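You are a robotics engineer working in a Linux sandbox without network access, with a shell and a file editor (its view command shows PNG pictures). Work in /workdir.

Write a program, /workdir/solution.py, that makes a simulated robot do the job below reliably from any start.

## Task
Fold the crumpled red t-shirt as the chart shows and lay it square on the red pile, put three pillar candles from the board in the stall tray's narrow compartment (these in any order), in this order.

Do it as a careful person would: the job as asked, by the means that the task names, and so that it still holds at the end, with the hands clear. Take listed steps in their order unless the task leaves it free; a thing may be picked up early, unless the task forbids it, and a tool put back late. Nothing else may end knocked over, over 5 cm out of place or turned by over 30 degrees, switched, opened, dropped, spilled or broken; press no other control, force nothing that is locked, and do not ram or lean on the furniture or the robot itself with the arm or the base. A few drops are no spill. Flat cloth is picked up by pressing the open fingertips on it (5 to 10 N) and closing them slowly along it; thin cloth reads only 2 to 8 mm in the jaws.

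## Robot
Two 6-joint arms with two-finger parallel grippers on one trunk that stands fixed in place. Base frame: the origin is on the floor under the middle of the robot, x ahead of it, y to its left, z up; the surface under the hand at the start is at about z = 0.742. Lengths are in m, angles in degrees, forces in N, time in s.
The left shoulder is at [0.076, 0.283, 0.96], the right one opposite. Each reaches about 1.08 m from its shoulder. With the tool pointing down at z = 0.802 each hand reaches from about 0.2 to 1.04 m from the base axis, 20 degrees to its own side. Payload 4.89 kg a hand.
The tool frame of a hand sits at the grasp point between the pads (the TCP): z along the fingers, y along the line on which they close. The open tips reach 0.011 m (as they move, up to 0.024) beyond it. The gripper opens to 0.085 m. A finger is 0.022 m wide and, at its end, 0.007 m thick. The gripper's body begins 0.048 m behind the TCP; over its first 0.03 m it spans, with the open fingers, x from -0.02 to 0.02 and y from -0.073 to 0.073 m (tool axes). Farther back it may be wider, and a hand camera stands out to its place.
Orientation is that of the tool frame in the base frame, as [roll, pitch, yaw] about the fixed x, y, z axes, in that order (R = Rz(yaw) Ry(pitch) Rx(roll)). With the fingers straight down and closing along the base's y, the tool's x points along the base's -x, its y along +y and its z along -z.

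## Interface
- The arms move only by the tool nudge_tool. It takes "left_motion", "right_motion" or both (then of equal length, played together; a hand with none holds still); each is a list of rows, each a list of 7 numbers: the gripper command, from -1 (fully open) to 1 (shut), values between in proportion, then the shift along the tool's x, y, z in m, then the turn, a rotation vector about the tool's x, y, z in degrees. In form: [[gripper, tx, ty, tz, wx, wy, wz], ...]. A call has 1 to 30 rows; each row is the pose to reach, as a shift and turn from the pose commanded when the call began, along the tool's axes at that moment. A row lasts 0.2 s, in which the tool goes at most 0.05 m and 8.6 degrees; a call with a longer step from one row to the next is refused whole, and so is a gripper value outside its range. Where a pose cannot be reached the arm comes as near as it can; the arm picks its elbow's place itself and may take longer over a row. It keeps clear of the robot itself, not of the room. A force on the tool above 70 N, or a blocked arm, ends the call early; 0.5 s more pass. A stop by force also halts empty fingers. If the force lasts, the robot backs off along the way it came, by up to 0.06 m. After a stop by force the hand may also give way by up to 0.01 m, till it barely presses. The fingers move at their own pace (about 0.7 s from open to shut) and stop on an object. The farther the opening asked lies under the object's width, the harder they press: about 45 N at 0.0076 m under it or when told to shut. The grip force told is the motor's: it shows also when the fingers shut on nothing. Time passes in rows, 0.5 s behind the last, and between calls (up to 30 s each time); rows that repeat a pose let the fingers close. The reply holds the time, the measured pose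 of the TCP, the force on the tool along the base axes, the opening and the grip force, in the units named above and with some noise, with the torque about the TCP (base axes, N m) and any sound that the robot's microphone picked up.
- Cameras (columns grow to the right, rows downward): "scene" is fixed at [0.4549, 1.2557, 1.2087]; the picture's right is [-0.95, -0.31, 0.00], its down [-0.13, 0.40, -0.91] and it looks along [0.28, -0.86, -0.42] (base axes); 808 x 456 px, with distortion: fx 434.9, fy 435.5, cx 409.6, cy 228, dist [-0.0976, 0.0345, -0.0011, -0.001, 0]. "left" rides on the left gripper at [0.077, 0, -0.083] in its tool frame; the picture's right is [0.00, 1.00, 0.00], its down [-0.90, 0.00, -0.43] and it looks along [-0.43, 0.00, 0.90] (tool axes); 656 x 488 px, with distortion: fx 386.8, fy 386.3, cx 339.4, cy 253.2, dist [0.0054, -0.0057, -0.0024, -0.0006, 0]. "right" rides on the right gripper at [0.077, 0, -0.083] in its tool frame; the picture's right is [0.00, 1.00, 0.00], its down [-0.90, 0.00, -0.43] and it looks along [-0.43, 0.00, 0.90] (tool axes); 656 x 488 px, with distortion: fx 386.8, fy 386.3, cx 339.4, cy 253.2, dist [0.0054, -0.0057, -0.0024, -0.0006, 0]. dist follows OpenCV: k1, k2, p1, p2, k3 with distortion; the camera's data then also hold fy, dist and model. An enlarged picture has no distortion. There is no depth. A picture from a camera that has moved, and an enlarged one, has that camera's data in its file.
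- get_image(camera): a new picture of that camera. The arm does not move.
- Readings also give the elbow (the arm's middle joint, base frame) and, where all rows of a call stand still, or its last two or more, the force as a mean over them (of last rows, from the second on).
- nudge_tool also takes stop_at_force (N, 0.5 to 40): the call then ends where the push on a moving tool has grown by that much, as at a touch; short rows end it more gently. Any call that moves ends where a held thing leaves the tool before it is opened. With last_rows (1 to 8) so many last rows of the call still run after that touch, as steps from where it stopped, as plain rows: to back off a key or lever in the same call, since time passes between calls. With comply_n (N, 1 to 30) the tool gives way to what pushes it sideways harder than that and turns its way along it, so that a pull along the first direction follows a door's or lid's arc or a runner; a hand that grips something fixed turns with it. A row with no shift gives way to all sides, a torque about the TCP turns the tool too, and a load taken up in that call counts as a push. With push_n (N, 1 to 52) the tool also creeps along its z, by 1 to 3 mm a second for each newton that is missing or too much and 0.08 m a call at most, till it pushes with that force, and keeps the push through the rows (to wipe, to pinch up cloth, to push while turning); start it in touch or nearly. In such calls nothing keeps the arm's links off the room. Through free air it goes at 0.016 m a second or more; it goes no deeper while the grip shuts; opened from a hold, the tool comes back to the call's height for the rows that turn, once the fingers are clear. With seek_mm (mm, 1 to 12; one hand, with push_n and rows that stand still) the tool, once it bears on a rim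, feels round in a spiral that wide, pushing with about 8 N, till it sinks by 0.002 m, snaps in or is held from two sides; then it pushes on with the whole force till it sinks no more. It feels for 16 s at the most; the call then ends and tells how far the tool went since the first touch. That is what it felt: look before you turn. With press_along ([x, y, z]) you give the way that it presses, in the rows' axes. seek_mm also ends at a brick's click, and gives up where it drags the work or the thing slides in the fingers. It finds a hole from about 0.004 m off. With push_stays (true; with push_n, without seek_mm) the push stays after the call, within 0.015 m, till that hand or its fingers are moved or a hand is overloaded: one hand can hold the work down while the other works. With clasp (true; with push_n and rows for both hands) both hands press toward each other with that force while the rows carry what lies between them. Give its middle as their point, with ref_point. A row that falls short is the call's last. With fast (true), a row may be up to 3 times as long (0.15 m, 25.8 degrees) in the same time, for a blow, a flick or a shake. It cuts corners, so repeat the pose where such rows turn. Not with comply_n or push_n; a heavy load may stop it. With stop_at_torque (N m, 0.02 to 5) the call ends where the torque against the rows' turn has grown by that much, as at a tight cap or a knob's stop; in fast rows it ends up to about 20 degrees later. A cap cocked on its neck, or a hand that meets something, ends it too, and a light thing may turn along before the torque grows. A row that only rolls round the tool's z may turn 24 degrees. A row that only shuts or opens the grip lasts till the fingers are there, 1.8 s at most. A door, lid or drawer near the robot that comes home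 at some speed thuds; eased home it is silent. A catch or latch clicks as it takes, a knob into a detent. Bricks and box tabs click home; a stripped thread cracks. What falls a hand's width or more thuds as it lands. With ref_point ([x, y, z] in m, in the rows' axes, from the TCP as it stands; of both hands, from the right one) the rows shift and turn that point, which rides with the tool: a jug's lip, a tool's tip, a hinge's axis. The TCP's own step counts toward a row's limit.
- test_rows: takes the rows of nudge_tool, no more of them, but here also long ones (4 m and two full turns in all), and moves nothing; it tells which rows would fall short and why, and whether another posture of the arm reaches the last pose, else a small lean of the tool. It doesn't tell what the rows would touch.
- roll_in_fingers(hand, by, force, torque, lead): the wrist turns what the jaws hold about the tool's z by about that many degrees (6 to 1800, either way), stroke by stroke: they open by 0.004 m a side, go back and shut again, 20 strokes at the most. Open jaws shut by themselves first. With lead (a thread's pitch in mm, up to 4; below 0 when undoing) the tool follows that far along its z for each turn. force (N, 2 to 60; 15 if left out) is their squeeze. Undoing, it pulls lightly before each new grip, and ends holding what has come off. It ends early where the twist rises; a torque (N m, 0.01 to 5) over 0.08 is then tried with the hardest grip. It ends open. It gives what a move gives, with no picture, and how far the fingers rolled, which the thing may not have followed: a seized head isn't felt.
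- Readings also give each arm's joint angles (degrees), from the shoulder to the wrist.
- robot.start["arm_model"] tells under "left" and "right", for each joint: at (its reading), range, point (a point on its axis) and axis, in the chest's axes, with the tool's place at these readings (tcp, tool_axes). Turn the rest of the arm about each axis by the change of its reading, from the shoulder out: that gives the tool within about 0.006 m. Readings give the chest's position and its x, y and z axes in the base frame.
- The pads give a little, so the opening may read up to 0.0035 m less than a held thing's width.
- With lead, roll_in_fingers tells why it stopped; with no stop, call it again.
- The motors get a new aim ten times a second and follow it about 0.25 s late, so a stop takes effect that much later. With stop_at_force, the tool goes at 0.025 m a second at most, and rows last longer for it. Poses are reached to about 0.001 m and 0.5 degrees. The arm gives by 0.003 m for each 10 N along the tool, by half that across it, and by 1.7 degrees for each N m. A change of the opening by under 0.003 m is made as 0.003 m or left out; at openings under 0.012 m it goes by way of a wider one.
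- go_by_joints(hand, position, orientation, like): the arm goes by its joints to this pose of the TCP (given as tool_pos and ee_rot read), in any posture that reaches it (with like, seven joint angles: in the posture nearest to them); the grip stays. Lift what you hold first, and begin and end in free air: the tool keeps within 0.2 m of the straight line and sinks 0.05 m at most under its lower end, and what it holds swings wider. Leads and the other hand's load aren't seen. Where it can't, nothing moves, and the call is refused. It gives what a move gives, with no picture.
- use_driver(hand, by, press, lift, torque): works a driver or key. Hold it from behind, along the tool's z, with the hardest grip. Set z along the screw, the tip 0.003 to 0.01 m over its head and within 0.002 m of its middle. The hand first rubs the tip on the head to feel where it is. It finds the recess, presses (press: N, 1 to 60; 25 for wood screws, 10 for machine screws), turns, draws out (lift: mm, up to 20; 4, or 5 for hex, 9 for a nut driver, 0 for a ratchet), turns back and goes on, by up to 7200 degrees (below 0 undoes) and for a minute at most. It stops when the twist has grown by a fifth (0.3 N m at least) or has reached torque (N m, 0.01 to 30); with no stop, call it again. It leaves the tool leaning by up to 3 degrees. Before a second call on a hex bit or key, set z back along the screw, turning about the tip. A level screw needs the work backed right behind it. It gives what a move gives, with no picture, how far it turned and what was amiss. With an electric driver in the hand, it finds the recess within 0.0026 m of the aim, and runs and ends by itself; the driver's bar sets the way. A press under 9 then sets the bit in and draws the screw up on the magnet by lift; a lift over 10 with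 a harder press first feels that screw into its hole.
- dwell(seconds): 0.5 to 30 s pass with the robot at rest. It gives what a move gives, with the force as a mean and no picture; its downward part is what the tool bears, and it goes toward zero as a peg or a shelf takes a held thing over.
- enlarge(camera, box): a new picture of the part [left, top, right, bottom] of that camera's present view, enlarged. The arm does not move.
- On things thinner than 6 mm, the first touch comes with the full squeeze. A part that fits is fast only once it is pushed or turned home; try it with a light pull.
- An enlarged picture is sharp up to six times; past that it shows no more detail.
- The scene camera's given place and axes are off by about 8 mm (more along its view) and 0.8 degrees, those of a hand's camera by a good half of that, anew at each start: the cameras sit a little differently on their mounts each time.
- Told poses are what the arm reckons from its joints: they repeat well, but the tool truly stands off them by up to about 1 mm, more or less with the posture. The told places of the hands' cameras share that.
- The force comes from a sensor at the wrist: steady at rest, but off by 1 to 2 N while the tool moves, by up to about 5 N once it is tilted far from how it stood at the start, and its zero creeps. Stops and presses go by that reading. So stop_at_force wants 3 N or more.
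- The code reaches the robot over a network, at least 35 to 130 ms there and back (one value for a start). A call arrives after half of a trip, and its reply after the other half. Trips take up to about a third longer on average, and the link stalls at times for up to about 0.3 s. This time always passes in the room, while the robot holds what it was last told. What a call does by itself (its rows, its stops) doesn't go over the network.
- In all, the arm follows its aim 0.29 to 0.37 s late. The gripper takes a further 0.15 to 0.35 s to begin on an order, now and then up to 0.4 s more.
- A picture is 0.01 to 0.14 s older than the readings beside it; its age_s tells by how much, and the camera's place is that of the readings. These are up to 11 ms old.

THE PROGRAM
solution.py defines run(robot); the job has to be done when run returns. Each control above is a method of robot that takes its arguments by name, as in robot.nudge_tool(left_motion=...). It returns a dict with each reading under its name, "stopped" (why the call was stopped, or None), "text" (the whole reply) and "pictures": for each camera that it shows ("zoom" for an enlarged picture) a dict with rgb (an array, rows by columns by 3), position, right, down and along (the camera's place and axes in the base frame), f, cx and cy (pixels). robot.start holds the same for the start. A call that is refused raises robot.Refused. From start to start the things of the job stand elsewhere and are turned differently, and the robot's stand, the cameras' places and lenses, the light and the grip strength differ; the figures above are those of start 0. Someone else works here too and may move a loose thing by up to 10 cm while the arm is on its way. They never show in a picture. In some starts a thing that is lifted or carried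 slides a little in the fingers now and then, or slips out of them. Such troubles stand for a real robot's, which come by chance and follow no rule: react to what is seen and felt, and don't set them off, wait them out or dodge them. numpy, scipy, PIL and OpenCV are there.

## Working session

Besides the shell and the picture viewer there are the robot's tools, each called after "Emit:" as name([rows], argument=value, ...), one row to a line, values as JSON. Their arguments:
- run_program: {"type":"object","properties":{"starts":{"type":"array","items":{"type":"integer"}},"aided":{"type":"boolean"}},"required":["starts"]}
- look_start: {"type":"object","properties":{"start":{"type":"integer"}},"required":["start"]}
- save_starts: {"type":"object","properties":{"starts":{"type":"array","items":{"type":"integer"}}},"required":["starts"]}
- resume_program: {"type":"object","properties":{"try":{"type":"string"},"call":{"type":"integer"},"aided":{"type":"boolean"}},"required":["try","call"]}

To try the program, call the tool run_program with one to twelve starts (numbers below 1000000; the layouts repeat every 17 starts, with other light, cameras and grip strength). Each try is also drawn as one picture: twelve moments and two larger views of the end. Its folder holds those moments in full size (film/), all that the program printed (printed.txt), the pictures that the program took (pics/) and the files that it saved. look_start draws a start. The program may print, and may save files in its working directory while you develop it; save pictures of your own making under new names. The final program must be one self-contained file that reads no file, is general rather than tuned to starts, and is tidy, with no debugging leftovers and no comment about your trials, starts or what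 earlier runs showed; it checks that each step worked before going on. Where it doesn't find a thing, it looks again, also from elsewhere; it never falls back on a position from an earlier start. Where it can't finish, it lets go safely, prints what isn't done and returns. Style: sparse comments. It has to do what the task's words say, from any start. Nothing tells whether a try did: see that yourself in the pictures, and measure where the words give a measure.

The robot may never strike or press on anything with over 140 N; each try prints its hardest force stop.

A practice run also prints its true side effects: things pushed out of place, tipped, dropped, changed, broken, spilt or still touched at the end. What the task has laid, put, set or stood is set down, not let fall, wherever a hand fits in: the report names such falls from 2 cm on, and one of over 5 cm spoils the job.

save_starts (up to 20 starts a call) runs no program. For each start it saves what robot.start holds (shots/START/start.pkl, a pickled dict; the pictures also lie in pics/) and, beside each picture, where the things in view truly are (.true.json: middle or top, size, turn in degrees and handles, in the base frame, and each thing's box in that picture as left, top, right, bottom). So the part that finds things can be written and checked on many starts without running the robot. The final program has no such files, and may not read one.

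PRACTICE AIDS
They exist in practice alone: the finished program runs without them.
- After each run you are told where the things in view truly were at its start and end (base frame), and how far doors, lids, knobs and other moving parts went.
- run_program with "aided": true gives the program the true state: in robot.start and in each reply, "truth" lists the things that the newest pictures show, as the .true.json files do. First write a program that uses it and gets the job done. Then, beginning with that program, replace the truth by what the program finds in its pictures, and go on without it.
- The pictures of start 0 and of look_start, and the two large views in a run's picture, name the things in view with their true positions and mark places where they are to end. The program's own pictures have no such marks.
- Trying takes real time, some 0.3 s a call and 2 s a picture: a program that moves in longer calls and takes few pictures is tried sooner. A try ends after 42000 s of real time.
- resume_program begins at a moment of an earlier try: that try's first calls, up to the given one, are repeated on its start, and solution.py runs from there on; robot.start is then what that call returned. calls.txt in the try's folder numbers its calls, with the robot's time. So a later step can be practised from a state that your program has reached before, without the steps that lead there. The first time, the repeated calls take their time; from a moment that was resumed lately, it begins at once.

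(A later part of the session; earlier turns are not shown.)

```bash
cd /workdir; cat src/85_stacking.py src/90_candles.py
```

```text
# ---------------------------------------------------------------- onto the pile

# Ahead of the packet's middle, height and lean of the hands that lay it down and leave it.
LAYING = [(0.143, 0.3, 0), (0.143, 0.22, 0), (0.06, 0.195, 0), (-0.01, 0.13, 15), (-0.08, 0.054, 30),
          (-0.105, 0.018, 35), (-0.13, 0.038, 35), (-0.136, 0.13, 25)]
TOE_IN = 10  # keeps the hanging sides from splaying
# Ahead, to either side and height of the hands that pat its sides in and its top flat.
SIDE_PAT = [(0.068, 0.14, 0.07), (0.068, 0.14, 0.007), (0.068, 0.087, 0.008), (0.068, 0.135, 0.009), (0.068, 0.135, 0.06)]
TOP_PATS = [(ahead, 0.068, height) for ahead in (0.07, 0, -0.08) for height in (0.06, 0.011, 0.06)]


class Stacker(Folder):
    def __init__(self, robot):
        super().__init__(robot)
        self.home, self.leeway = None, 0.0

    def slide_tray(self, goal, beside=None):
        def station(hand, place, height):
            return Station({hand: at_height(place.point(NEAR_RIM), self.bench.z + height)},
                           place.heading + 90, pinch=True)

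        for _ in range(3):
            self.see_stall(beside)
            tray, pile = self.bench.stall
            if length(tray.xy - goal.xy) < 0.012 and abs(wrap(tray.heading - goal.heading)) < 4:
                return
            above, down, slide, up = self.route(*([
                station(hand, *spot) for spot in ((tray, 0.07), (tray, 0.011), (goal, 0.011), (goal, 0.1))]
                for hand in HANDS), twists=[0], stiffness=RIGID)
            self.travel(self.alone(above[-1]), 0.04)
            self.grasp(down, 0, RIM_WIDTH)
            self.follow(slide, speed=0.1)
            self.bench.update(stall=Stall(goal, pile._replace(place=carried_along(pile.place, tray, goal))))
            self.release(0.035, up)
        raise Setback('the tray did not follow')

    def return_tray(self):
        if self.home:
            self.slide_tray(self.home)
            self.home = None

    def carry(self, start, goal, surface):
        """Lift the shirt at its waist, so that the hem hangs behind the collar, and lay it down collar first."""
        over = goal.shifted(LAYING[0][0])
        stations = [self.pair(start, 0, WAIST_GRIP, 0.07), self.pair(start, 0, WAIST_GRIP, 0.004, pinch=True)]
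        stations += [self.pair(Place(xy, heading), 0, WAIST_GRIP, 0.35) for xy, heading
                     in zip(np.linspace(start.xy, over.xy, 3, False), np.linspace(start.heading, over.heading, 3, False))]
        stations += [self.pair(goal, ahead, WAIST_GRIP, surface + height, lean) for ahead, height, lean in LAYING]
        stations[3:] = [station._replace(toe_in=TOE_IN) for station in stations[3:]]
        above, down, lift, *lay, clear, up = self.route(stations, twists=(0, -15, 15), stiffness=(0.04, 0))
        self.pinch(above, down, 0.046)
        self.follow(lift, speed=0.15)
        self.check_hold()
        self.follow(*lay[:3], speed=0.15)
        self.bench.shirt = goal.xy
        self.follow(*lay[3:], speed=0.05)
        self.release(0.02, clear, up)

    def stack(self, strip):
        box, waist = strip_box(strip), strip.shifted(WAIST)
        self.see_stall(box)
        plan = plan_handover(self.bench, box, 0)
        if plan.rest:
            self.carry(waist, plan.rest, 0)
            box, fault = Cloth(self.overlook(plan.rest.xy, 0.5, [(0, 0)]), self.bench).packet(plan.rest.heading)
            if fault > self.leeway + 0.012:
                self.open_packet(box.place, 0)
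                raise Setback('the folded shirt is not neat')
            waist = box.place.shifted(0.02 - box.ahead)
            plan = plan_handover(self.bench, box, 0.02 - box.ahead, HANDOVERS[:2])
        if plan.tray:
            self.home = self.home or self.bench.stall.tray
            self.attempt(lambda: self.slide_tray(plan.tray, box), 3)
        self.carry(waist, self.bench.stall.pile.place, PILE_TOP)
        if not self.attempt(self.square_up, 2):
            self.leeway += 0.002
            raise Setback('the folded shirt is not neat and square on the pile')

    def square_up(self):
        """Pat the folded shirt into shape; tell whether it lies neat and square on the pile."""
        for pats in (SIDE_PAT + TOP_PATS, SIDE_PAT):
            above, *legs = self.route([self.pair(self.bench.stall.pile.place, ahead, half, PILE_TOP + height)
                                       for ahead, half, height in pats], twists=[0])
            self.travel(above[-1], 0.05)
            self.follow(*legs, speed=0.06)
            cloth, pile = Cloth([self.see_stall()], self.bench, on_pile=True), self.bench.stall.pile.place
            (packet, _, _), fault = cloth.packet(pile.heading)
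            askew = max(map(abs, pile.local(packet.xy))) + PACKET * abs(np.radians(packet.heading - pile.heading))
            if max(fault, askew - 0.018) < self.leeway:
                return True
        return False

    def open_packet(self, packet, surface):
        """Lift the folded shirt by a corner of its waist, so that it falls open, and lay it aside."""
        above, down = self.route(*([
            Station({hand: at_height(packet.point(-0.08, 0.045 * side), self.bench.z + surface + z)},
                    packet.heading + 90, pinch=True) for z in (0.07, 0.005)]
            for hand in HANDS for side in (1, -1)))
        self.pinch(above, down, 0.035, feel=True)
        self.hangs_short = True
        self.lay_aside(*self.holding)
        self.let_go()

    def place_shirt(self):
        on_pile = self.bench.off_tray(self.bench.shirt) < 0
        self.return_tray()
        if on_pile:
            self.open_packet(self.bench.stall.pile.place, PILE_TOP)
        self.stack(self.fold_sides())

    def let_go(self):
        """Set down what is held, open the hands and raise them."""
        arms, bench = self.arms, self.bench
        for hand in sorted(self.holding, key=arms.grips):
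            with contextlib.suppress(Setback, self.robot.Refused):
                height = arms.pose(hand).tip[2] - bench.z
                if arms.grips(hand) and arms.opening[hand]:
                    arms.move([hand], Step([moved(arms.poses([hand]), -height * UP)]), stop_at_force=5)
                elif arms.grips(hand) and len(self.holding) == 1 and height > 0.1:
                    self.lay_aside(hand)
            self.holding.remove(hand)
            with contextlib.suppress(Setback, self.robot.Refused):
                rise = max(bench.z + 0.16 - arms.pose(hand).tip[2], 0) * UP
                arms.move([hand], Step(opening=min(arms.width(hand) + 0.025, FULL_OPEN)),
                          Step([moved(arms.poses([hand]), rise)]))

    def attempt(self, step, tries):
        for left in reversed(range(tries)):
            try:
                return step()
            except (Setback, self.robot.Refused):
                self.let_go()
                if not left:
                    raise


# ---------------------------------------------------------------- candles

SLOTS = np.array([-0.074, 0, 0.074])
CANDLE_GRIP = 0.047  # over its foot


class Job(Stacker):
    def stocked(self, xy):
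        return outside(Box(self.bench.stall.tray.shifted(COMPARTMENT), 0.015, 0.1), xy) < 0

    def grip_yaws(self, xy):
        """Penalties and yaws with which the fingers keep off the other candles."""
        yaws = np.arange(0, 180, 22.5)
        fingers = Place(xy, yaws[:, None]).point(0, np.array([-0.055, -0.035, 0.035, 0.055]))
        gaps = nearest(fingers, self.bench.candles) - CANDLE_RADIUS
        return [(penalty, yaw) for penalty, yaw in zip(excess(0.05 - gaps, 0.01), yaws) if penalty < 8]

    def candle_route(self, xy, goal):
        def stations(hand, pick, put):
            swept = pick + outward(hand, goal) - outward(hand, xy)
            put = swept + wrap(put - swept, 180)
            return [Station({hand: at_height(spot, self.bench.z + CANDLE_GRIP - TIP + z)}, yaw, pinch=True)
                    for spot, z, yaw in ((xy, 0.138, pick), (xy, BOARD_TOP, pick), (xy, over, pick), (goal, over, put),
                                         (goal, 0.045, put), (goal, 0, put), (goal, 0.1, put))]

        lane = Place(xy, bearing(goal - xy)).point(*patch(0, length(goal - xy), 0.03, 0.01))
        over = self.bench.highest(lane) + 0.045
        legs = self.route(*((a + b, stations(hand, pick, put))
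                            for hand in HANDS if distance_from(hand, [xy, goal]).max() < 1.03
                            for a, pick in self.grip_yaws(xy) for b, put in self.grip_yaws(goal)),
                          twists=[0], stiffness=RIGID)
        # The candle is held at the TCP, not at the fingertips.
        return [[{hand: Pose(tip + TIP * (R[:, 2] + UP), R) for hand, (tip, R) in poses.items()} for poses in leg]
                for leg in legs]

    def move_candle(self, xy, goal):
        bench, others = self.bench, [other for other in self.bench.candles if other is not xy]
        bench.update(candles=others)
        try:
            legs = self.candle_route(xy, goal)
        except Setback:
            goal = plan_relay(bench)
            legs = self.candle_route(xy, goal)
        finally:
            bench.update(candles=others + [xy])
        above, down, lift, over, lower, put, up = legs
        hand, = above[-1]
        self.travel(self.alone(above[-1]), FULL_OPEN)
        shift = min((seen - xy for seen in self.see_candles(xy, self.look(hand), 0.06)), key=length, default=None)
        if shift is None or length(shift) > 0.015:
            raise Setback('the candle is not where it was')
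        down, lift = ([moved(poses, at_height(shift, 0)) for poses in leg] for leg in (above + down, lift))
        self.grasp(down, 2 * CANDLE_RADIUS - 0.005, 2 * CANDLE_RADIUS)
        bench.update(candles=others + [goal])
        self.follow(lift, over)
        self.set_down(hand, lower, put)
        self.release(0.062, up)

    def set_down(self, hand, lower, put):
        """A high touch means a rim, unless it is as high to both sides: then the candle has slid."""
        for across in (0, -0.008, 0.008, 0):
            shift = at_height(across * toward(self.bench.stall.tray.heading), 0)
            self.follow([moved(lower[-1], shift)], speed=0.12)
            if not self.arms.move([hand], Step([moved(put[-1], shift - 0.015 * UP)], speed=0.015), stop_at_force=4):
                raise Setback('the candle did not touch down')
            if self.arms.pose(hand).tip[2] < put[-1][hand].tip[2] + TRAY_RIM / 2:
                return

    def loose_candle(self):
        """Look where candles were last, then all about the board and from there to the tray."""
        bench = self.bench
        compartment = bench.stall.tray.point(COMPARTMENT)
        known = sorted((xy for xy in bench.candles if not self.stocked(xy)), key=lambda xy: length(xy - compartment))
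        for spot in [*known, *np.linspace(bench.board, compartment, 4), *bench.board + 0.15 * toward([0, 120, 240])]:
            loose = [xy for xy in self.see_candles(spot) if not self.stocked(xy)]
            if loose:
                return min(loose, key=lambda xy: length(xy - compartment))
        raise Setback('no more candles were found')

    def stock_candles(self):
        bench = self.bench
        for _ in range(3 * len(SLOTS)):
            self.see_stall()
            self.see_candles(bench.stall.tray.point(COMPARTMENT))
            if sum(map(self.stocked, bench.candles)) >= len(SLOTS):
                return
            xy = self.loose_candle()
            free = [slot for slot in bench.stall.tray.point(COMPARTMENT, SLOTS)
                    if nearest(slot, [other for other in bench.candles if other is not xy]) > 0.055]
            if not free:
                raise Setback('the compartment has no free place')
            self.move_candle(xy, max(free, key=lambda slot: length(slot - bench.board)))
        raise Setback('the candles did not stay in the compartment')


def run(robot):
    job = Job(robot)
    steps = [('finding the things', job.survey, 2), ('folding the shirt onto the pile', job.place_shirt, 12),
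             ('putting the tray back', job.return_tray, 3), ('putting the candles in the tray', job.stock_candles, 8)]
    for i, (_, step, tries) in enumerate(steps):
        try:
            job.attempt(step, tries)
        except (Setback, robot.Refused) as trouble:
            print(f"Not done: {', '.join(name for name, *_ in steps[i:])} ({trouble}).")
            return
    print('The shirt lies folded on the pile and three candles stand in the narrow compartment.')
```

```bash
cd /workdir; cat src/40_scene.py src/45_shirt.py
```

```text
# ---------------------------------------------------------------- things on the table

TRAY_HALF = (0.182, 0.122)
TRAY_RIM = 0.022
RIM_WIDTH = 0.006
COMPARTMENT = -0.144  # ahead of the tray's middle
NEAR_RIM = -0.179
PILE_TOP = 0.047
CANDLE_RADIUS = 0.0235
CANDLE_HEIGHT = 0.075
BOARD_TOP = 0.006
SHELF_DEPTH = 0.32  # of the shelves on the wall behind the table
SHELF_HEIGHT = 0.69
LOW_SHELF_DEPTH = 0.25
ROOM = Grid(Place(np.array([0.85, 0.1]), 0), 0.75, 1.1, 0.005)

Box = namedtuple('Box', 'place ahead left')
Stall = namedtuple('Stall', 'tray pile')


def tidy(mask, cells=1):
    return ndimage.binary_opening(ndimage.binary_closing(mask, iterations=cells), iterations=cells)


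def blob(mask, weight):
    """The connected part of the mask that holds the most weight."""
    labels, count = ndimage.label(mask)
    sums = ndimage.sum(weight, labels, np.arange(1, count + 1))
    return labels == 1 + np.argmax(sums) if count and max(sums) > 0 else np.zeros_like(mask)


def hull(mask):
    corners = cv2.convexHull(np.int32(np.argwhere(mask)[:, ::-1]))
    return cv2.fillConvexPoly(np.zeros(mask.shape, np.uint8), corners, 1) > 0


def outside(box, xy):
    ahead, left = box.place.local(xy)
    return np.maximum(abs(ahead) - box.ahead, abs(left) - box.left)


def fit_box(outline, heading=None):
    """The box along most of an outline; it heads along its longer side unless told."""
    middle, size, angle = cv2.minAreaRect(np.float32(outline))
    if heading is None:
        heading = angle + 90 * (size[1] > size[0])
    quarters = round((heading - angle) / 90)
    start = [*middle, angle + 90 * quarters, *np.roll(size, quarters) / 2]
    x = optimize.least_squares(lambda x: outside(Box(Place(x[:2], x[2]), *x[3:]), outline), start,
                               loss='soft_l1', f_scale=0.001, x_scale=[1, 1, 400, 1, 1]).x
    return Box(Place(x[:2], x[2]), *x[3:])


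def agreed(views, grid, z, test, share=0.49):
    """The cells that pass the test in more than this share of the views that show them."""
    colours = [view.colours(at_height(grid.xy, z)) for view in views]
    return sum(test(c).astype(int) for c in colours) > share * sum(c.shown.astype(int) for c in colours)


def find_stall(views, grid, table_z, allowed):
    def filled(z, test):
        return ndimage.binary_fill_holes(tidy(agreed(views, grid, table_z + z, test), 2))

    wood = agreed(views, grid, table_z + TRAY_RIM, lambda c: c.wood)
    solid = filled(0.002, lambda c: c.wood | c.red) & filled(TRAY_RIM, lambda c: c.wood | c.red)
    tray = blob(tidy(solid & allowed, 3), wood)
    red = tray & filled(0.03, lambda c: c.red) & filled(0.04, lambda c: c.red)
    pile = blob(red, red)
    if pile.sum() * grid.cell ** 2 < 0.03 or (tray & ~pile).sum() * grid.cell ** 2 < 0.005:
        return None
    place = fit_box(grid.outline(hull(tray))).place
    heading = wrap(place.heading + 180 * (place.local(grid.xy[pile].mean(0))[0] < 0))
    covered = filled(0.002, lambda c: c.red) | filled(TRAY_RIM, lambda c: c.red)
    whole = blob(solid & allowed & (grid.depth(hull(tray)) > -0.02), tray)
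    rim = grid.outline(whole)
    rim = rim[(grid.sample(grid.depth(covered), rim) < -0.004)
              & (grid.sample(grid.depth(hull(tidy(whole & ~covered))), rim) < 0.002 + grid.cell)]
    if len(rim) * grid.cell < 0.2:
        return None
    box = fit_box(rim, heading)
    if abs(box.left - TRAY_HALF[1]) > 0.012 or box.ahead > TRAY_HALF[0] + 0.012:
        return None
    # The pile may hide the far rim.
    place = box.place.shifted(np.subtract(*TRAY_HALF) + box.left - box.ahead)
    return Stall(place, fit_box(grid.outline(pile), place.heading))


def find_candles(view, grid, top_z):
    """Middles of the bright discs of a candle's width at this height."""
    colours = view.colours(at_height(grid.xy, top_z))
    white = np.float32(np.log(colours.light) - 3 * abs(colours.warm - 0.08))
    middle, contrasts = ndimage.median_filter(white, 7), []
    for spoke in toward(np.arange(0, 360, 15)) / grid.cell:
        inner, outer = (ndimage.shift(white, -spoke * radius, order=1, mode='nearest')
                        for radius in (CANDLE_RADIUS - 0.0055, CANDLE_RADIUS + 0.003))
        contrasts.append(np.clip(inner - outer, -0.12, 0.12 * (inner > middle - 0.35)) / 0.12)
    table = np.median(colours.light[colours.table]) if colours.table.any() else 150
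    score = np.mean(contrasts, 0) * (middle > np.log(0.8 * table))
    score[(grid.depth(colours.shown) < CANDLE_RADIUS) | ndimage.median_filter(colours.wood, 9)] = 0
    labels, count = ndimage.label(score > 0.78)
    return [np.average(grid.xy[labels == i], 0, score[labels == i] - 0.78)
            for i in range(1, count + 1) if score[labels == i].max() > 0.9]


def distinct(spots):
    return [xy for i, xy in enumerate(spots) if nearest(xy, spots[:i]) > 1.5 * CANDLE_RADIUS]


def bare_table(views, z):
    bare = np.any([tidy(view.colours(at_height(ROOM.xy, z)).table, 2) for view in views], 0)
    if not bare.any():
        raise Setback('the table was not found')
    return blob(bare, bare)


class Bench:
    """What is known of the table: its top, what stands on it and how high."""

    def __init__(self, views, z):
        self.z = z
        bare = bare_table(views, z)
        self.top = top = fit_box(ROOM.outline(hull(bare)))
        back = -np.sign(top.place.local(np.zeros(2))[1]) * top.left
        self.shelves = Box(top.place.shifted(0, back), top.ahead, SHELF_DEPTH)
        self.stall = find_stall(views, ROOM, z, self.inside(ROOM.xy) > 0.005)
        if self.stall is None:
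            raise Setback('the stall tray was not found')
        things = (agreed(views, ROOM, z, lambda c: c.shown) & hull(bare) & ~bare
                  & (outside(Box(self.stall.tray, *TRAY_HALF), ROOM.xy) > 0.015))
        things = ndimage.binary_fill_holes(tidy(things, 2))
        things &= ROOM.depth(tidy(things, 4)) > -0.015
        red = tidy(agreed(views, ROOM, z + 0.02, lambda c: c.red), 2)
        shirt = blob(red & things, red)
        if not shirt.any():
            raise Setback('the shirt was not found')
        self.shirt = self.heap = ROOM.xy[shirt].mean(0)
        fine, off_red = Grid(Place(np.array([0.65, 0.0]), 0), 0.5, 0.8, 0.0025), -ROOM.depth(red)
        tops = [xy for view in views for xy in find_candles(view, fine, z + BOARD_TOP + CANDLE_HEIGHT)]
        tops = [xy for xy in tops if self.inside(xy) > -0.04 and ROOM.sample(off_red, xy) > 0.04]
        if not tops:
            raise Setback('the candles were not found')
        self.candles = distinct(max(([xy for xy in tops if length(xy - one) < 0.2] for one in tops), key=len))
        self.board = np.mean(self.candles, 0)
        # Unknown things are taken to be about as tall as they are wide.
        unknown = np.clip(2.5 * ROOM.depth(things), 0, 0.3) * (length(ROOM.xy - self.shirt) > 0.21)
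        self.relief = things * np.where(nearest(ROOM.xy, self.candles) < 0.06, BOARD_TOP, np.maximum(unknown, 0.038))
        self.update()

    def update(self, **changes):
        vars(self).update(changes)
        relief = np.where(nearest(ROOM.xy, self.candles) < CANDLE_RADIUS, BOARD_TOP + CANDLE_HEIGHT, self.relief)
        self.room, self.tall_room = -ROOM.depth(relief > 0), -ROOM.depth(relief > 0.04)
        heights = np.maximum.reduce([relief, TRAY_RIM * (self.off_tray(ROOM.xy) < 0),
                                     (PILE_TOP + 0.02) * (outside(self.stall.pile, ROOM.xy) < 0)])
        self.heights = self.z + ndimage.maximum_filter(heights, 5)

    def inside(self, xy):
        return -outside(self.top, xy)

    def off_tray(self, xy):
        return outside(Box(self.stall.tray, *TRAY_HALF), xy)

    def off_things(self, xy):
        return ROOM.sample(self.room, xy)

    def off_tall(self, xy):
        return ROOM.sample(self.tall_room, xy)

    def clear(self, xy):
        return np.minimum(self.off_things(xy), self.off_tray(xy))

    def highest(self, xy):
        return ROOM.sample(self.heights, xy).max() - self.z

    def off_shelves(self, xy):
        return abs(self.shelves.place.local(xy)[1]) - self.shelves.left

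    def headroom(self, balls):
        """Each ball's distance from what is under it, and from the shelves, which hang lower beside the table."""
        underside = np.vstack([-UP, at_height(0.75 * toward(np.arange(0, 360, 72)), -0.66)])
        points = balls[..., None, :] + BALL_RADII[:, None, None] * underside
        along, out = map(abs, self.shelves.place.local(balls))
        shelves = np.minimum(np.maximum(out - SHELF_DEPTH, self.z + SHELF_HEIGHT - balls[..., 2]),
                             np.maximum(out - LOW_SHELF_DEPTH, self.shelves.ahead - along))
        return np.minimum((points[..., 2] - ROOM.sample(self.heights, points)).min(-1), shelves - BALL_RADII)


# ---------------------------------------------------------------- the shirt's shape
# Its frame lies between the collar's two corners and heads from hem to collar.

HEM = -0.472
PRINT = -0.163
DIAGONAL = 0.566  # from a hem corner to the other side's sleeve tip
SLEEVE_TIP = (-0.11, 0.255)
BODY = 0.172  # half widths
FOLDED = 0.096
FOLD_LINE = 0.087
SHOULDER = (-0.062, 0.14)
TUCK_GRIPS = (-0.06, -0.44)
TUCK_DRAG = 0.03
WAIST = -0.235
WAIST_GRIP = 0.057
PACKET = 0.12  # half length


def polyline(*corners, step=0.03):
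    return np.concatenate([np.linspace(a, b, int(length(np.subtract(b, a)) / step) + 2)
                           for a, b in zip(corners, corners[1:])])


def mirrored(points):
    return np.concatenate([points, points * (1, -1)])


def patch(back, front, half_width, step=0.065):
    """Points all over a rectangle, as (ahead, left)."""
    axes = [np.linspace(a, b, int((b - a) / step) + 2) for a, b in ((back, front), (-half_width, half_width))]
    return np.reshape(np.meshgrid(*axes), (2, -1))


SLEEVE = polyline((-0.042, 0.157), SLEEVE_TIP, (-0.2, 0.195))
COLLAR = mirrored(polyline((-0.026, 0), (-0.022, 0.028), (-0.002, 0.054), (-0.042, 0.15), step=0.012))
TRUNK = mirrored(polyline((-0.24, BODY), (HEM, BODY), (HEM, 0)))

# Where to take the shoulders, left and right: on the table and in the flat shirt's frame.
Collar = namedtuple('Collar', 'place grips spots')


def silhouette(tucked, untidy):
    points = np.concatenate([COLLAR, TRUNK, *(SLEEVE * (1, side) for side in tucked)])
    for side in tucked:
        points[side * points[:, 1] > FOLDED, 1] = side * FOLDED
    for side in untidy:
        points = points[side * points[:, 1] < (0.08 if -side in untidy else 0.01)]
    return points


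class Cloth:
    """The shirt as seen from above."""

    def __init__(self, views, bench, on_pile=False):
        self.bench = bench
        self.grid = grid = Grid(Place(bench.shirt, 0), 0.5, 0.5, 0.002)
        red = agreed(views, grid, bench.z + 0.005 + (PILE_TOP + 0.013) * on_pile, lambda c: c.red, 0.9)
        red &= (on_pile | (bench.off_tray(grid.xy) > -0.005)) & (bench.off_tall(grid.xy) > -0.03)
        self.mask = ndimage.binary_fill_holes(blob(tidy(red), red))
        if self.mask.sum() * grid.cell ** 2 < 0.012:
            raise Setback('the shirt was not found')
        self.middle = grid.xy[self.mask].mean(0)
        self.depths = grid.depth(self.mask)
        self.outline = grid.outline(self.mask)
        self.printed = grid.xy[~red & (self.depths > 0.015)]

    def depth(self, xy):
        return self.grid.sample(self.depths, xy)

    def misses(self, place, shape):
        points = place.point(*shape.T)
        return self.depth(points) * (self.bench.off_tray(points) > 0) * (self.bench.inside(points) > 0)

    def flat(self, near, tucked=(), untidy=()):
        """The shirt's place, if its outline is that of a flat one with these sides tucked."""
        shape = silhouette(tucked, untidy)
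        place = near.shifted(*optimize.least_squares(lambda x: self.misses(near.shifted(*x), shape), np.zeros(3),
                                                     loss='soft_l1', f_scale=0.002, x_scale=[0.01, 0.01, 3]).x)
        misses, printed = abs(self.misses(place, shape)), self.print_place(place)
        if printed and np.any(abs(np.subtract(place.local(printed.xy), (PRINT, 0))) > (0.015, 0.025)):
            return None
        return place if np.quantile(misses, 0.8) < 0.015 and misses.max() < 0.04 else None

    def neat(self, shirt, side, tucked):
        """Whether a side has its shoulder whole, and its sleeve either open or all hidden."""
        shoulder = COLLAR[abs(side * COLLAR[:, 1] - 0.05) < 0.04]
        if abs(self.misses(shirt, shoulder) - 0.002).max() > 0.014:
            return False
        if not tucked:
            return self.depth(shirt.point(-0.12, side * 0.18)) > 0
        ahead, left = shirt.local(self.outline)
        return np.max([ahead, HEM - 0.015 - ahead, side * left - FOLDED], 0)[side * left > 0].max() < 0.018

    def fit(self, near, tucked=()):
        """The flat shirt's place and its untidy sides."""
        last = tucked[-1] if tucked else 1
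        for untidy in ([], [last], [-last], [1, -1]):
            shirt = self.flat(near, tucked, untidy)
            if shirt and all(self.neat(shirt, side, side in tucked) for side in (1, -1) if side not in untidy):
                return shirt, untidy
        return None, []

    def print_place(self, shirt):
        ahead, left = shirt.local(self.printed)
        points = self.printed[(abs(ahead - PRINT) < 0.1) & (abs(left) < 0.08)]
        if len(points) * self.grid.cell ** 2 < 0.001:
            return None
        middle = Place(points.mean(0), shirt.heading)
        ahead, left = middle.local(points)
        flame, text = ahead > ahead.max() - 0.035, ahead < ahead.min() + 0.022
        aside = left[flame].mean() - np.quantile(left[text], [0.02, 0.98]).mean()
        return middle.shifted(0, 0, np.degrees(np.arctan2(aside, ahead[flame].mean() - ahead[text].mean())))

    def packet(self, heading):
        """The box around the folded shirt, and by how much it misses being neat."""
        edges = fit_box(self.outline, heading)
        low, high = np.quantile(edges.place.local(self.outline), [0, 1], 1)
        box = Box(edges.place.shifted(*(high + low) / 2), *(high - low) / 2)
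        printed = self.print_place(box.place.shifted(box.ahead))
        if not printed or abs(printed.heading - box.place.heading) > 12:
            raise Setback('the print is not on top')
        ahead, left = box.place.local(printed.xy)
        return box, max(outside(edges, self.outline).max() - 0.016, abs(2 * box.left - 0.205) - 0.02,
                        abs(2 * box.ahead - 0.248) - 0.018, abs(left) - 0.014, abs(ahead + 0.055) - 0.02)

    def collar(self, expected=None):
        """Two corners of the outline with a hollow between them and a shoulder to either side."""
        line = ndimage.gaussian_filter1d(self.outline, 1.0, 0, mode='wrap')
        arc = np.cumsum(length(line - np.roll(line, 1, 0)))

        def at(s):
            return np.stack([np.interp(s, arc, part, period=arc[-1]) for part in line.T], -1)

        middle, half = (part.reshape(-1, 1) for part in np.meshgrid(arc, np.arange(0.05, 0.072, 0.002)))
        sides = np.array([SIDE[hand] for hand in HANDS])
        ends = middle + half * sides
        tips, shoulders = at(ends), at(ends + 0.095 * sides)
        across = tips[:, :1] - tips[:, 1:]
        place = Place(tips.mean(1, keepdims=True), bearing(across) - 90)
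        turns = wrap(bearing(at(ends + 0.015) - tips) - bearing(tips - at(ends - 0.015)))
        drop, width = place.local(shoulders)
        misfit = (np.hstack([(length(across) - 0.112) / 0.01, (place.local(at(middle))[0] + 0.02) / 0.009,
                             np.minimum(turns - 70, 0) / 14, (drop + 0.04) / 0.025,
                             (width * sides - 0.14) / 0.012]) ** 2).sum(1)
        if expected:
            off = np.hstack([length(place.xy - expected.xy) / 0.05, wrap(place.heading - expected.heading) / 15])
            misfit += np.minimum(dot(off, off) - 11, 0)
        best = misfit.argmin()
        self.misfit = misfit[best]
        if misfit[best] > 9:
            return None
        place = Place(place.xy[best, 0], wrap(place.heading[best, 0]))
        # A grip moves toward the collar to keep on the cloth and off other things.
        inward = np.linspace(0, 0.06, 5)[:, None]
        grips = at(ends[best] + (0.095 - inward) * sides) - 0.024 * toward(place.heading + 10 * sides)
        fit = (np.minimum(self.bench.clear(grips), self.bench.inside(grips)) > 0.024) & (self.depth(grips) > 0.006)
        spots = SHOULDER + inward[fit.argmax(0)] * toward(-67)
        return Collar(place, grips[fit.argmax(0), [0, 1]] if fit.any(0).all() else None, spots * [(1, 1), (1, -1)])

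    def corners(self):
        """For each point of the outline, the way into the cloth and how blunt it is there."""
        cells = self.grid.xy[::2, ::2][self.mask[::2, ::2]]
        distances = length(self.outline[:, None] - cells)
        near = distances < 0.045
        blunt = near.sum(1) / 800 + (distances < 0.12).sum(1) / 5000
        return unit(near @ cells / near.sum(1)[:, None] - self.outline), blunt
```

```bash
cd /workdir; cat src/50_layout.py; cat /tmp/l.py; cat /tmp/f.py; cat dev/debug.py
```

```text
# ---------------------------------------------------------------- where to work

Layout = namedtuple('Layout', 'cost flat side drags')
Handover = namedtuple('Handover', 'cost tray rest')
TABLE_BOUNDS = [(0.3, 1.1), (-0.7, 0.7), (-60, 60)]
SLIDE_BOUNDS = [(-0.4, 0.4), (-0.5, 0.5), (-50, 50)]
DRAG_BOUNDS = [(0, 0.16), (0, 0.16)]
# The pile stays, is slid nearer, or is slid nearer once the packet has been made aside.
HANDOVERS = [(0, []), (3, SLIDE_BOUNDS), (14, SLIDE_BOUNDS + TABLE_BOUNDS)]


def cheapest(cost, bounds, count=200):
    """Differential evolution; the cost function rates a whole population at once."""
    rng = np.random.default_rng(0)
    low, high = np.reshape(bounds, (-1, 2)).T
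    x = rng.uniform(low, high, (count, len(low)))
    costs = cost(x.T[..., None]) + np.zeros(count)
    for _ in range(20 * len(low)):
        leaders = x[rng.choice(np.argsort(costs)[:count // 4], count)]
        step = leaders - x + rng.permutation(x) - rng.permutation(x)
        trial = np.clip(x + rng.uniform(0.4, 0.9, (count, 1)) * step, (x + low) / 2, (x + high) / 2)
        trial_costs = cost(trial.T[..., None])
        better = trial_costs < costs
        x[better], costs[better] = trial[better], trial_costs[better]
    return costs.min(), x[costs.argmin()]


def place_from(x):
    return Place(np.stack(x[:2], -1), x[2])


def excess(amount, scale):
    return (np.maximum(amount, 0).max(-1) / scale) ** 2


def reach_cost(hand, xy, lean_line=None):
    """Leaning adds reach; a pinching hand can lean along one line only."""
    offset = xy - ARM_BASE[hand][:2]
    gain = 1.25 if lean_line is None else abs(dot(unit(offset), toward(lean_line)))
    distance = length(offset)
    return (excess(distance - 0.915 - 0.095 * gain, 0.007) + excess(distance - 0.88, 0.13)
            + excess(0.39 - distance, 0.01) + excess(0.29 - xy[..., 0], 0.01))


def pair_cost(place, ahead, half_span, lean_line=None):
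    return sum(reach_cost(h, place.point(ahead, SIDE[h] * half_span), lean_line) for h in HANDS)


def crowding(gaps, least=0.008):
    return excess(least - gaps, 0.007) + excess(least + 0.03 - gaps, 0.05)


def knocking(bench, xy, least=0.02):
    gaps = bench.off_tall(xy)
    return crowding(gaps, least) + excess(least - 0.012 - gaps, 0.001)


def after_tuck(shirt, side, drags):
    """Where the shirt lies once its two grips have been drawn outward by so much more."""
    turn = side * (drags[0] - drags[1]) / np.subtract(*TUCK_GRIPS)
    middle = np.mean(TUCK_GRIPS)
    return shirt.shifted(middle, side * (TUCK_DRAG + sum(drags) / 2), np.degrees(turn)).shifted(-middle)


def strip_box(shirt):
    return Box(shirt.shifted(HEM / 2), -HEM / 2, FOLDED)


def flat_cost(bench, shirt):
    body, sleeves = shirt.point(*patch(HEM, -0.02, BODY)), shirt.point(*mirrored(SLEEVE).T)
    return (crowding(bench.clear(body), 0.0) + knocking(bench, body)
            + crowding(bench.off_tall(sleeves)) + excess(-bench.clear(sleeves), 0.05)
            + excess(-bench.inside(body), 0.07) + pair_cost(shirt, [-0.5, SHOULDER[0]], SHOULDER[1]))


def tuck_cost(bench, shirt, side, drags):
    after = after_tuck(shirt, side, drags)
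    line = side * FOLD_LINE
    reach = [sum(reach_cost(hand, shirt.point([ahead], line), shirt.heading)
                 + 0.5 * reach_cost(hand, shirt.point([ahead], line - 0.17 * side))
                 + 0.5 * reach_cost(hand, after.point([ahead], line))
                 for hand, ahead in zip(hands, TUCK_GRIPS)) for hands in (HANDS, HANDS[::-1])]
    return (np.minimum(*reach) + crowding(bench.clear(after.point(*patch(HEM, 0, FOLDED + 0.02))))
            + excess(0.02 - bench.inside(shirt.point(TUCK_GRIPS, line)), 0.018)
            + excess(-bench.inside(after.point([HEM], line)), 0.05)
            + excess(sum(drags), 0.2) + excess(abs(drags[0] - drags[1]), 0.07))


def handover_places(bench, x):
    return (bench.stall.tray.shifted(*x[:3]) if len(x) else None), (place_from(x[3:]) if len(x) > 3 else None)


def carried_along(place, before, after):
    return after.shifted(*before.local(place.xy), place.heading - before.heading)


def handover_cost(bench, cloth, grip, x):
    """Of taking the cloth in this box, so far ahead of its middle, to the pile."""
    def carry(box, ahead, goal):
        return (pair_cost(box.place, [ahead], WAIST_GRIP, box.place.heading + 90)
                + pair_cost(goal, [-PACKET, PACKET], WAIST_GRIP))

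    tray, rest = handover_places(bench, x)
    home, pile = bench.stall.tray, bench.stall.pile.place
    if tray is None:
        return carry(cloth, grip, pile)
    cost = excess(np.hypot(*x[:2]), 0.3) + excess(abs(x[2]), 30)
    if rest is not None:
        packet = rest.point(*patch(-PACKET - 0.02, PACKET + 0.01, FOLDED + 0.005))
        cost = cost + carry(cloth, grip, rest) + crowding(np.minimum(bench.clear(packet), bench.inside(packet)))
        cloth, grip = Box(rest, PACKET + 0.005, FOLDED + 0.005), 0.02 - PACKET
    for share in (0.6, 1):
        place = home.shifted(*share * x[:3])
        border = place.point(*patch(-TRAY_HALF[0], *TRAY_HALF))
        cost = (cost + crowding(np.minimum(bench.off_things(border), outside(cloth, border)), 0.015)
                + excess(0.11 - bench.inside(place.point([0])), 0.01) + excess(-bench.inside(border), 0.07))
    return cost + carry(cloth, grip, carried_along(pile, home, tray))


def plan_handover(bench, cloth, grip, ways=HANDOVERS):
    plans = []
    for bother, bounds in ways:
        if all(plan.cost > bother for plan in plans):
            cost, x = cheapest(lambda x: handover_cost(bench, cloth, grip, x), bounds)
            plans.append(Handover(cost + bother, *handover_places(bench, x)))
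    return min(plans, key=lambda plan: plan.cost)


def plan_layout(bench, shirt=None, orders=((1, -1), (-1, 1))):
    """Where to spread the shirt, unless it lies already, and how to tuck it so that all grips are in reach."""
    def cost(x, order):
        place = place_from(x)
        total = 0 if shirt else flat_cost(bench, place)
        for side, drags in zip(order, (x[3:5], x[5:7])):
            total = total + tuck_cost(bench, place, side, drags)
            place = after_tuck(place, side, drags)
        return total + handover_cost(bench, strip_box(place), 0, x[7:])

    plans = []
    spots = [(value, value) for value in (*shirt.xy, shirt.heading)] if shirt else TABLE_BOUNDS
    for (bother, bounds), order in itertools.product(HANDOVERS, orders):
        if all(plan.cost > bother for plan in plans):
            total, x = cheapest(lambda x: cost(x, order), spots + 2 * DRAG_BOUNDS + bounds)
            plans.append(Layout(total + bother, place_from(x), order[0], x[3:5]))
    return min(plans, key=lambda plan: plan.cost)


# The way of the hand that trails the shirt: ahead of where its far end comes to lie, and height.
TRAIL = [(-0.18, 0.68), (-0.18, 0.59), (0.28, 0.35)]
# To draw the hanging shirt onto the table, collar first: the cloth's slack, ahead and height of the hand
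# at the sleeve, and of the hand at the hem from there.
DRAW = [(0.016, 0.06, 0.24, 0, 0.36), (0.016, 0.05, 0.14, 0, 0.36), (0.018, -0.11, 0.025, 0, 0.36),
        (0.04, -0.11, 0.02, -0.33, 0.02), (0.04, -0.11, 0.16, -0.33, 0.02)]
SLEEVE_GRIP = 0.22
DRAWN = np.concatenate([polyline((0.04, left), (-0.29 + 0.83 * left, left)) for left in np.linspace(-0.15, 0.15, 7)]
                       + [polyline((-0.04, 0.16), (-0.08, 0.23)), polyline((-0.02, -0.2), (-0.45, -0.2)),
                          polyline((-0.08, -0.22), (-0.36, -0.22))])
HIGH_REACH = 0.92


def height_cost(bench, hand, xy):
    return excess(distance_from(hand, xy) - HIGH_REACH, 0.01) + excess(0.05 - bench.off_shelves(xy), 0.01)


def plan_lift(bench, hand, start):
    def cost(x):
        xy = np.stack(x, -1)
        return height_cost(bench, hand, xy) + excess(length(xy - start), 0.05)

    return cheapest(cost, TABLE_BOUNDS[:2])[1]


def plan_trail(bench, holder, slant=0):
    """The far end falls to the side to which the held corner is slanted."""
    def cost(x):
        place = place_from(x)
        end = place.shifted(0, 0.4 * aside).point(*patch(-0.06, 0.1, 0.1))
        lane = place.shifted(0, 0.2 * aside).point(*patch(-0.19, 0.2, 0.07))
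        first, last = place.point([TRAIL[0][0]]), place.point([TRAIL[-1][0]])
        return (0.3 * crowding(np.minimum(bench.clear(end), bench.inside(end) - 0.03))
                + knocking(bench, lane, 0.05) + excess(0.03 - bench.clear(lane), 0.04)
                + excess(0.05 - bench.inside(lane), 0.1) + excess(abs(place.heading - sideways), 50)
                + reach_cost(OTHER[holder], place.point([-0.05, 0.03], [0, aside])) + reach_cost(holder, last)
                + height_cost(bench, holder, first)
                + excess(0.3 - length(first - PARK[OTHER[holder]].tip[:2]), 0.02))

    sideways, aside = 90 * SIDE[holder], 0.12 * np.sign(slant)
    total, x = cheapest(cost, TABLE_BOUNDS[:2] + [(sideways - 80, sideways + 80)])
    return total, place_from(x)


def plan_draw(bench, holder):
    def cost(x):
        place = place_from(x)
        area, collar = place.point(*(DRAWN * (1, -side)).T), place.point(*patch(-0.12, 0.03, 0.17))
        return (pair_cost(place, [SHOULDER[0] + 0.03], SHOULDER[1]) + excess(abs(place.heading), 40)
                + reach_cost(OTHER[holder], place.point([DRAW[0][1]], -side * SLEEVE_GRIP))
                + reach_cost(holder, place.point([HEM + 0.02], side * BODY))
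                + height_cost(bench, holder, place.point([DRAW[0][1]], side * SLEEVE_GRIP))
                + knocking(bench, area) + excess(-bench.clear(area), 0.04) + excess(0.01 - bench.clear(collar), 0.015)
                + excess(0.05 - bench.clear(place.point([-0.11, -0.05], -side * SLEEVE_GRIP)), 0.015)
                + excess(0.04 - bench.inside(place.point(-0.25, [-0.2, 0.2])), 0.02))

    side = SIDE[holder]
    return place_from(cheapest(cost, TABLE_BOUNDS)[1])


def plan_relay(bench):
    """A free spot that both hands reach."""
    def cost(x):
        xy = np.stack(x, -1)
        return sum(reach_cost(h, xy) for h in HANDS) + crowding(np.minimum(bench.clear(xy), bench.inside(xy)), 0.06)

    return cheapest(cost, TABLE_BOUNDS[:2])[1]
exec(open('/workdir/dev/fake.py').read())
class Done(Exception): pass
for run in runs('066','067','068'):
    L=open(run+'/log.txt').read()
    for m in re.finditer(r'STEP carry call (\d+)',L):
        f,a=job(run.split('/')[-1]+'/state'+m[1]); f.follow=lambda *a,**k:None
        def route(*c,**k):
            global legs; legs=Job.route(f,*c,**k); raise Done
        f.route=route
        try: f.carry(*a)
        except Done: pass
        out=[]
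        for h in HANDS:
            def ang(i,head):
                R=legs[i][-1][h].R; x=R[:,0]; l=at_height(toward(head+90),0); x=x*np.sign(x@l)
                return round(-SIDE[h]*np.degrees(np.arcsin(x[2]))), round(SIDE[h]*wrap(bearing(x)-head-90))
            out.append([ang(1,a[0].heading)]+[ang(i,a[1].heading) for i in (6,7,8,10)])
        print(run[-12:],*out,re.search(r'packet (\[|box).*',L[m.end():])[0][6:70])
exec(open('/workdir/dev/cloths.py').read())
for n,step,c,near,tucked in cloths('055','059','062','066','067','068',after='lay_out|tuck'):
    if step=='lay_out':
        k=c.collar(near); near=k.place if k else near
    s,un=c.fit(near,tucked)
    if not s: continue
    m=abs(c.misses(s,silhouette(tucked,un)))
    g=Grid(s.shifted(-.27),.19,.07,.002); P=at_height(g.xy,c.bench.z+.005); v=max(c.views,key=lambda v:v.shows(P).sum())
    R=np.log(cv2.remap(v.rgb,v.project(P).astype(np.float32),None,1)[...,0]+4.); ok=(g.depth(v.colours(P).red)>.007)*1.
    G=lambda s:ndimage.gaussian_filter(R*ok,s)/(ndimage.gaussian_filter(ok,s)+1e-6)
    print(n,step[:3],tucked,un,round(1000*np.quantile(m,.8)),round(1000*m.max()),'w',round(1000*np.quantile(abs(G(2)-G(7))[ok>0],.95)),end=' | ')


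import sys, os, pickle, time
np.set_printoptions(precision=3, suppress=True, linewidth=200)
class Spy:
    """logs calls and saves pictures"""
    def __init__(s, robot):
        sys.stdout = open('log.txt', 'w', buffering=1)
        s.r, s.Refused, s.start, s.n, s.t0, s.truth = robot, robot.Refused, robot.start, 0, time.time(), {}
        if 'left_tool_pos' not in s.start: s.start = robot.dwell(seconds=.5)
        s.last = s.start; s.calls = 0
        s.k = int(os.getcwd().split('start')[-1])
        global SPY; SPY = s
    def where(s):
        f = sys._getframe(2); out = []
        while f and f.f_code.co_name != 'run':
            if f.f_code.co_name[0] != '<': out.append(f.f_code.co_name)
            f = f.f_back
        return [o for o in out[::-1] if o not in ('move', 'picture', 'look', 'attempt', 'traced')]
    def save(s, tag, **d):
        s.n += 1; pickle.dump(dict(d, tag=tag), open(f'p{s.n:03d}.pkl', 'wb')); return s.n
    def __getattr__(s, name):
        def call(**kw):
            s.calls += 1; r = getattr(s.r, name)(**kw); w = s.where()
            if name in ('get_image', 'enlarge'):
                p = next(iter(r['pictures'].values()))
                n = s.save('/'.join(w[-2:]), **p, truth=r.get('truth'), cam=kw['camera'], reading={k: v for k, v in s.last.items() if k[:4] in ('left', 'righ')})
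                t = [t for t in r.get('truth') or [] if t['name'] == 'red t-shirt']
                for x in r.get('truth') or []: s.truth[x['name']] = x
                print('pic', n, kw['camera'], '/'.join(w), t and {k: t[0].get(k) for k in ('own_corners', 'neck', 'top_z')})
            elif name == 'test_rows':
                if 'short' in r['text']: print('TEST', '/'.join(w), r['text'][:400])
            else:
                s.last = r
                print(f"  [{'/'.join(w[-3:])}] t={r['time']} real={time.time()-s.t0:.0f}", *[f"{h[0]}: p={r[h+'_tool_pos']} F={r.get(h+'_mean force', r[h+'_ft_force'])} w={r[h+'_gripper_width']}" for h in HANDS if h + '_motion' in kw],
                      *[l[:150] for l in r['text'].split('\n') if not l.startswith(('time', 'left_', 'right_', 'chest', 'left joints', 'right joints'))])
            return r
        return call
def film(tag, box=None):
    r = SPY.r.enlarge(camera='scene', box=list(box)) if box else SPY.r.get_image(camera='scene')
    print('film', SPY.save(tag, **next(iter(r['pictures'].values())), truth=r.get('truth'), cam='scene'), tag)
def shot(tag, xyz, r=.22):
    global SCENE
    if 'SCENE' not in globals(): SCENE = View(SPY.r.get_image(camera='scene')['pictures']['scene'])
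    u, v = SCENE.project(np.array(xyz)); d = min(220, 435 * r / length(xyz - SCENE.eye)); u, v = np.clip(u, d, 807 - d), np.clip(v, d, 455 - d)
    film(tag, [int(u - d), int(v - d), int(u + d), int(v + d)])
_route = best_route
def best_route(*a, **k):
    legs = _route(*a, **k)
    print('  route', *[f"{h[0]}: yaw {bearing(legs[0][-1][h].R[:,1])-90:.0f} leans {[int(np.degrees(np.arccos(min(1,-l[-1][h].R[2,2])))+.5) for l in legs]}" for h in legs[0][0]])
    return legs
_Cloth = Cloth.__init__
def _cloth(s, views, bench, *a, **k):
    _Cloth(s, views, bench, *a, **k)
    g = Grid(Place(s.middle, 0), .33, .33, .0012); pts = at_height(g.xy, bench.z + .005 + PILE_TOP * any(a)); im = np.zeros(g.shape + (3,), np.uint8)
    for v in views[::-1]:
        m = v.shows(pts); im[m] = cv2.remap(v.rgb, v.project(pts).astype(np.float32), None, 1)[m]
    c = s.collar(); print('  collar', round(s.misfit, 1), c)
    for P, col, r in [(s.outline[::4], (0, 0, 255), 1)] + ([(c.grips, (0, 255, 0), 3)] if c and c.grips is not None else []):
        for q in g.index(P).T: cv2.circle(im, (int(q[1]), int(q[0])), r, col, -1)
    SPY.save('ortho', rgb=im[::-1, ::-1].copy())
Cloth.__init__ = _cloth
_flat=Cloth.flat
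def flat(s,near,tucked=(),untidy=()):
    p=_flat(s,near,tucked,untidy); q=p or near; m=abs(s.misses(q,silhouette(tucked,untidy))); a,l=q.local(s.outline)
    print('flat',p and (p.xy,round(p.heading)),tucked,untidy,'q80 %.3f max %.3f'%(np.quantile(m,.8),m.max()),'off',np.array(near.local(q.xy)),'%.1f'%(q.heading-near.heading),'ext',np.array([a.max(),a.min(),l.max(),l.min()]),[int(s.neat(q,k,k in tucked)) for k in (1,-1)])
    pp=s.print_place(q)
    if pp: print('  print',np.array(q.local(pp.xy)),'%.1f'%(pp.heading-q.heading),len(s.printed))
    return p
Cloth.flat=flat
_collar=Cloth.collar
def collar(s,e=None):
    c=_collar(s,e)
    if e: print('  expected collar',round(s.misfit,1),c and np.array(e.local(c.place.xy)),c and round(c.place.heading-e.heading))
    return c
Cloth.collar=collar
_packet=Cloth.packet
def packet(c,heading):
    pile=c.bench.stall.pile.place; r=lambda x:np.round(1000*np.array(x)).astype(int)
    shot('packet',at_height(c.middle,c.bench.z+.05),.18)
    box,fault=_packet(c,heading); e=fit_box(c.outline,heading); pr=c.print_place(box.place.shifted(box.ahead))
    print('packet box',r([2*e.ahead,2*e.left]),'ext',r([2*box.ahead,2*box.left]),'at',r(pile.local(box.place.xy)),'%.1f'%(box.place.heading-heading),'out',r(outside(e,c.outline).max()),'print',r(box.place.local(pr.xy)),round(pr.heading-box.place.heading),'fault',r(fault))
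    t=SPY.truth.get('red t-shirt')
    if t: print('packet true',[(round(1000*a),round(1000*b)) for k in ('corners','own_corners') for a,b in zip(*pile.local(np.array(t[k])))],'high %d'%(1000*(t['top_z']-(c.bench.z+PILE_TOP))))
    return box,fault
Cloth.packet=packet
def _plain(x):
    if isinstance(x, tuple) and hasattr(x, '_fields'): return ('@', type(x).__name__, [_plain(v) for v in x])
    if isinstance(x, dict): return {k: _plain(v) for k, v in x.items()}
    return x
def _rich(x):
    if isinstance(x, tuple) and len(x) == 3 and isinstance(x[0], str) and x[0] == '@': return globals()[x[1]](*map(_rich, x[2]))
    if isinstance(x, dict): return {k: _rich(v) for k, v in x.items()}
    return x
def keep(job, name="state", **more):
    pickle.dump(_plain(dict(bench=job.bench.__dict__, mounts=job.mounts, tints=job.tints, **more)), open(name + '.pkl', 'wb'))
def restore(job, path):
    d = _rich(pickle.load(open(path, 'rb'))); job.bench = Bench.__new__(Bench); job.bench.__dict__ = d['bench']; job.mounts, job.tints = d['mounts'], d['tints']; return d
import traceback
_run = run
_let_go = Stacker.let_go
def let_go(s):
    e = sys.exc_info()
    if e[1]: print('NOTE', e[1], [x.name for x in traceback.extract_tb(e[2])][1:], 't=%s' % SPY.last['time'])
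    LIMIT[0] -= 1
    if LIMIT[0] < 0: raise RuntimeError('too many setbacks')
    _let_go(s)
Stacker.let_go = let_go
LIMIT = [99]
def _trace(cls, name):
    old = getattr(cls, name)
    def traced(s, *a, **k):
        print('STEP', name, 'call', SPY.calls, 't=%s' % SPY.last['time'], *[x for x in a if isinstance(x, (Place, str, int, float))])
        keep(s, 'state%d' % SPY.calls, home=s.home, args={i: x for i, x in enumerate(a) if not isinstance(x, Cloth)})
        COUNT[name] = COUNT.get(name, 99) - 1
        if COUNT[name] < 0: raise RuntimeError('enough ' + name)
        return old(s, *a, **k)
    setattr(cls, name, traced)
COUNT = {}
for _n in 'unfurl draw lay_out tuck stack carry square_up slide_tray open_packet stock_candles'.split(): _trace(Job, _n)
def run(robot):
    try: main(Spy(robot))
    except Exception: print('CRASH', traceback.format_exc())
def top_view(s, tag):
    pile = s.bench.stall.pile.place
    v = s.overlook(pile.xy, .5, [(0, 0)])[0]; g = Grid(pile, .16, .15, .001)
    im = cv2.remap(v.rgb, v.project(at_height(g.xy, s.bench.z + PILE_TOP + .013)).astype(np.float32), None, cv2.INTER_CUBIC)
    q = g.index(pile.point(np.array([-.122, .122]), np.array([-.105, .105]))).astype(int); cv2.rectangle(im, (q[1, 0], q[0, 0]), (q[1, 1], q[0, 1]), (0, 255, 0), 1)
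    SPY.save('top ' + tag, rgb=im[::-1, ::-1].copy()); t = SPY.truth.get('red t-shirt')
    if t: print('packet', tag, [(round(1000*a),round(1000*b)) for k in ('corners','own_corners') for a,b in zip(*pile.local(np.array(t[k])))], 'high %d' % (1000 * (t['top_z'] - s.bench.z - PILE_TOP)))
_square_up = Job.square_up
def square_up(s):
    ok = _square_up(s); top_view(s, 'patted'); return ok
Job.square_up = square_up
```

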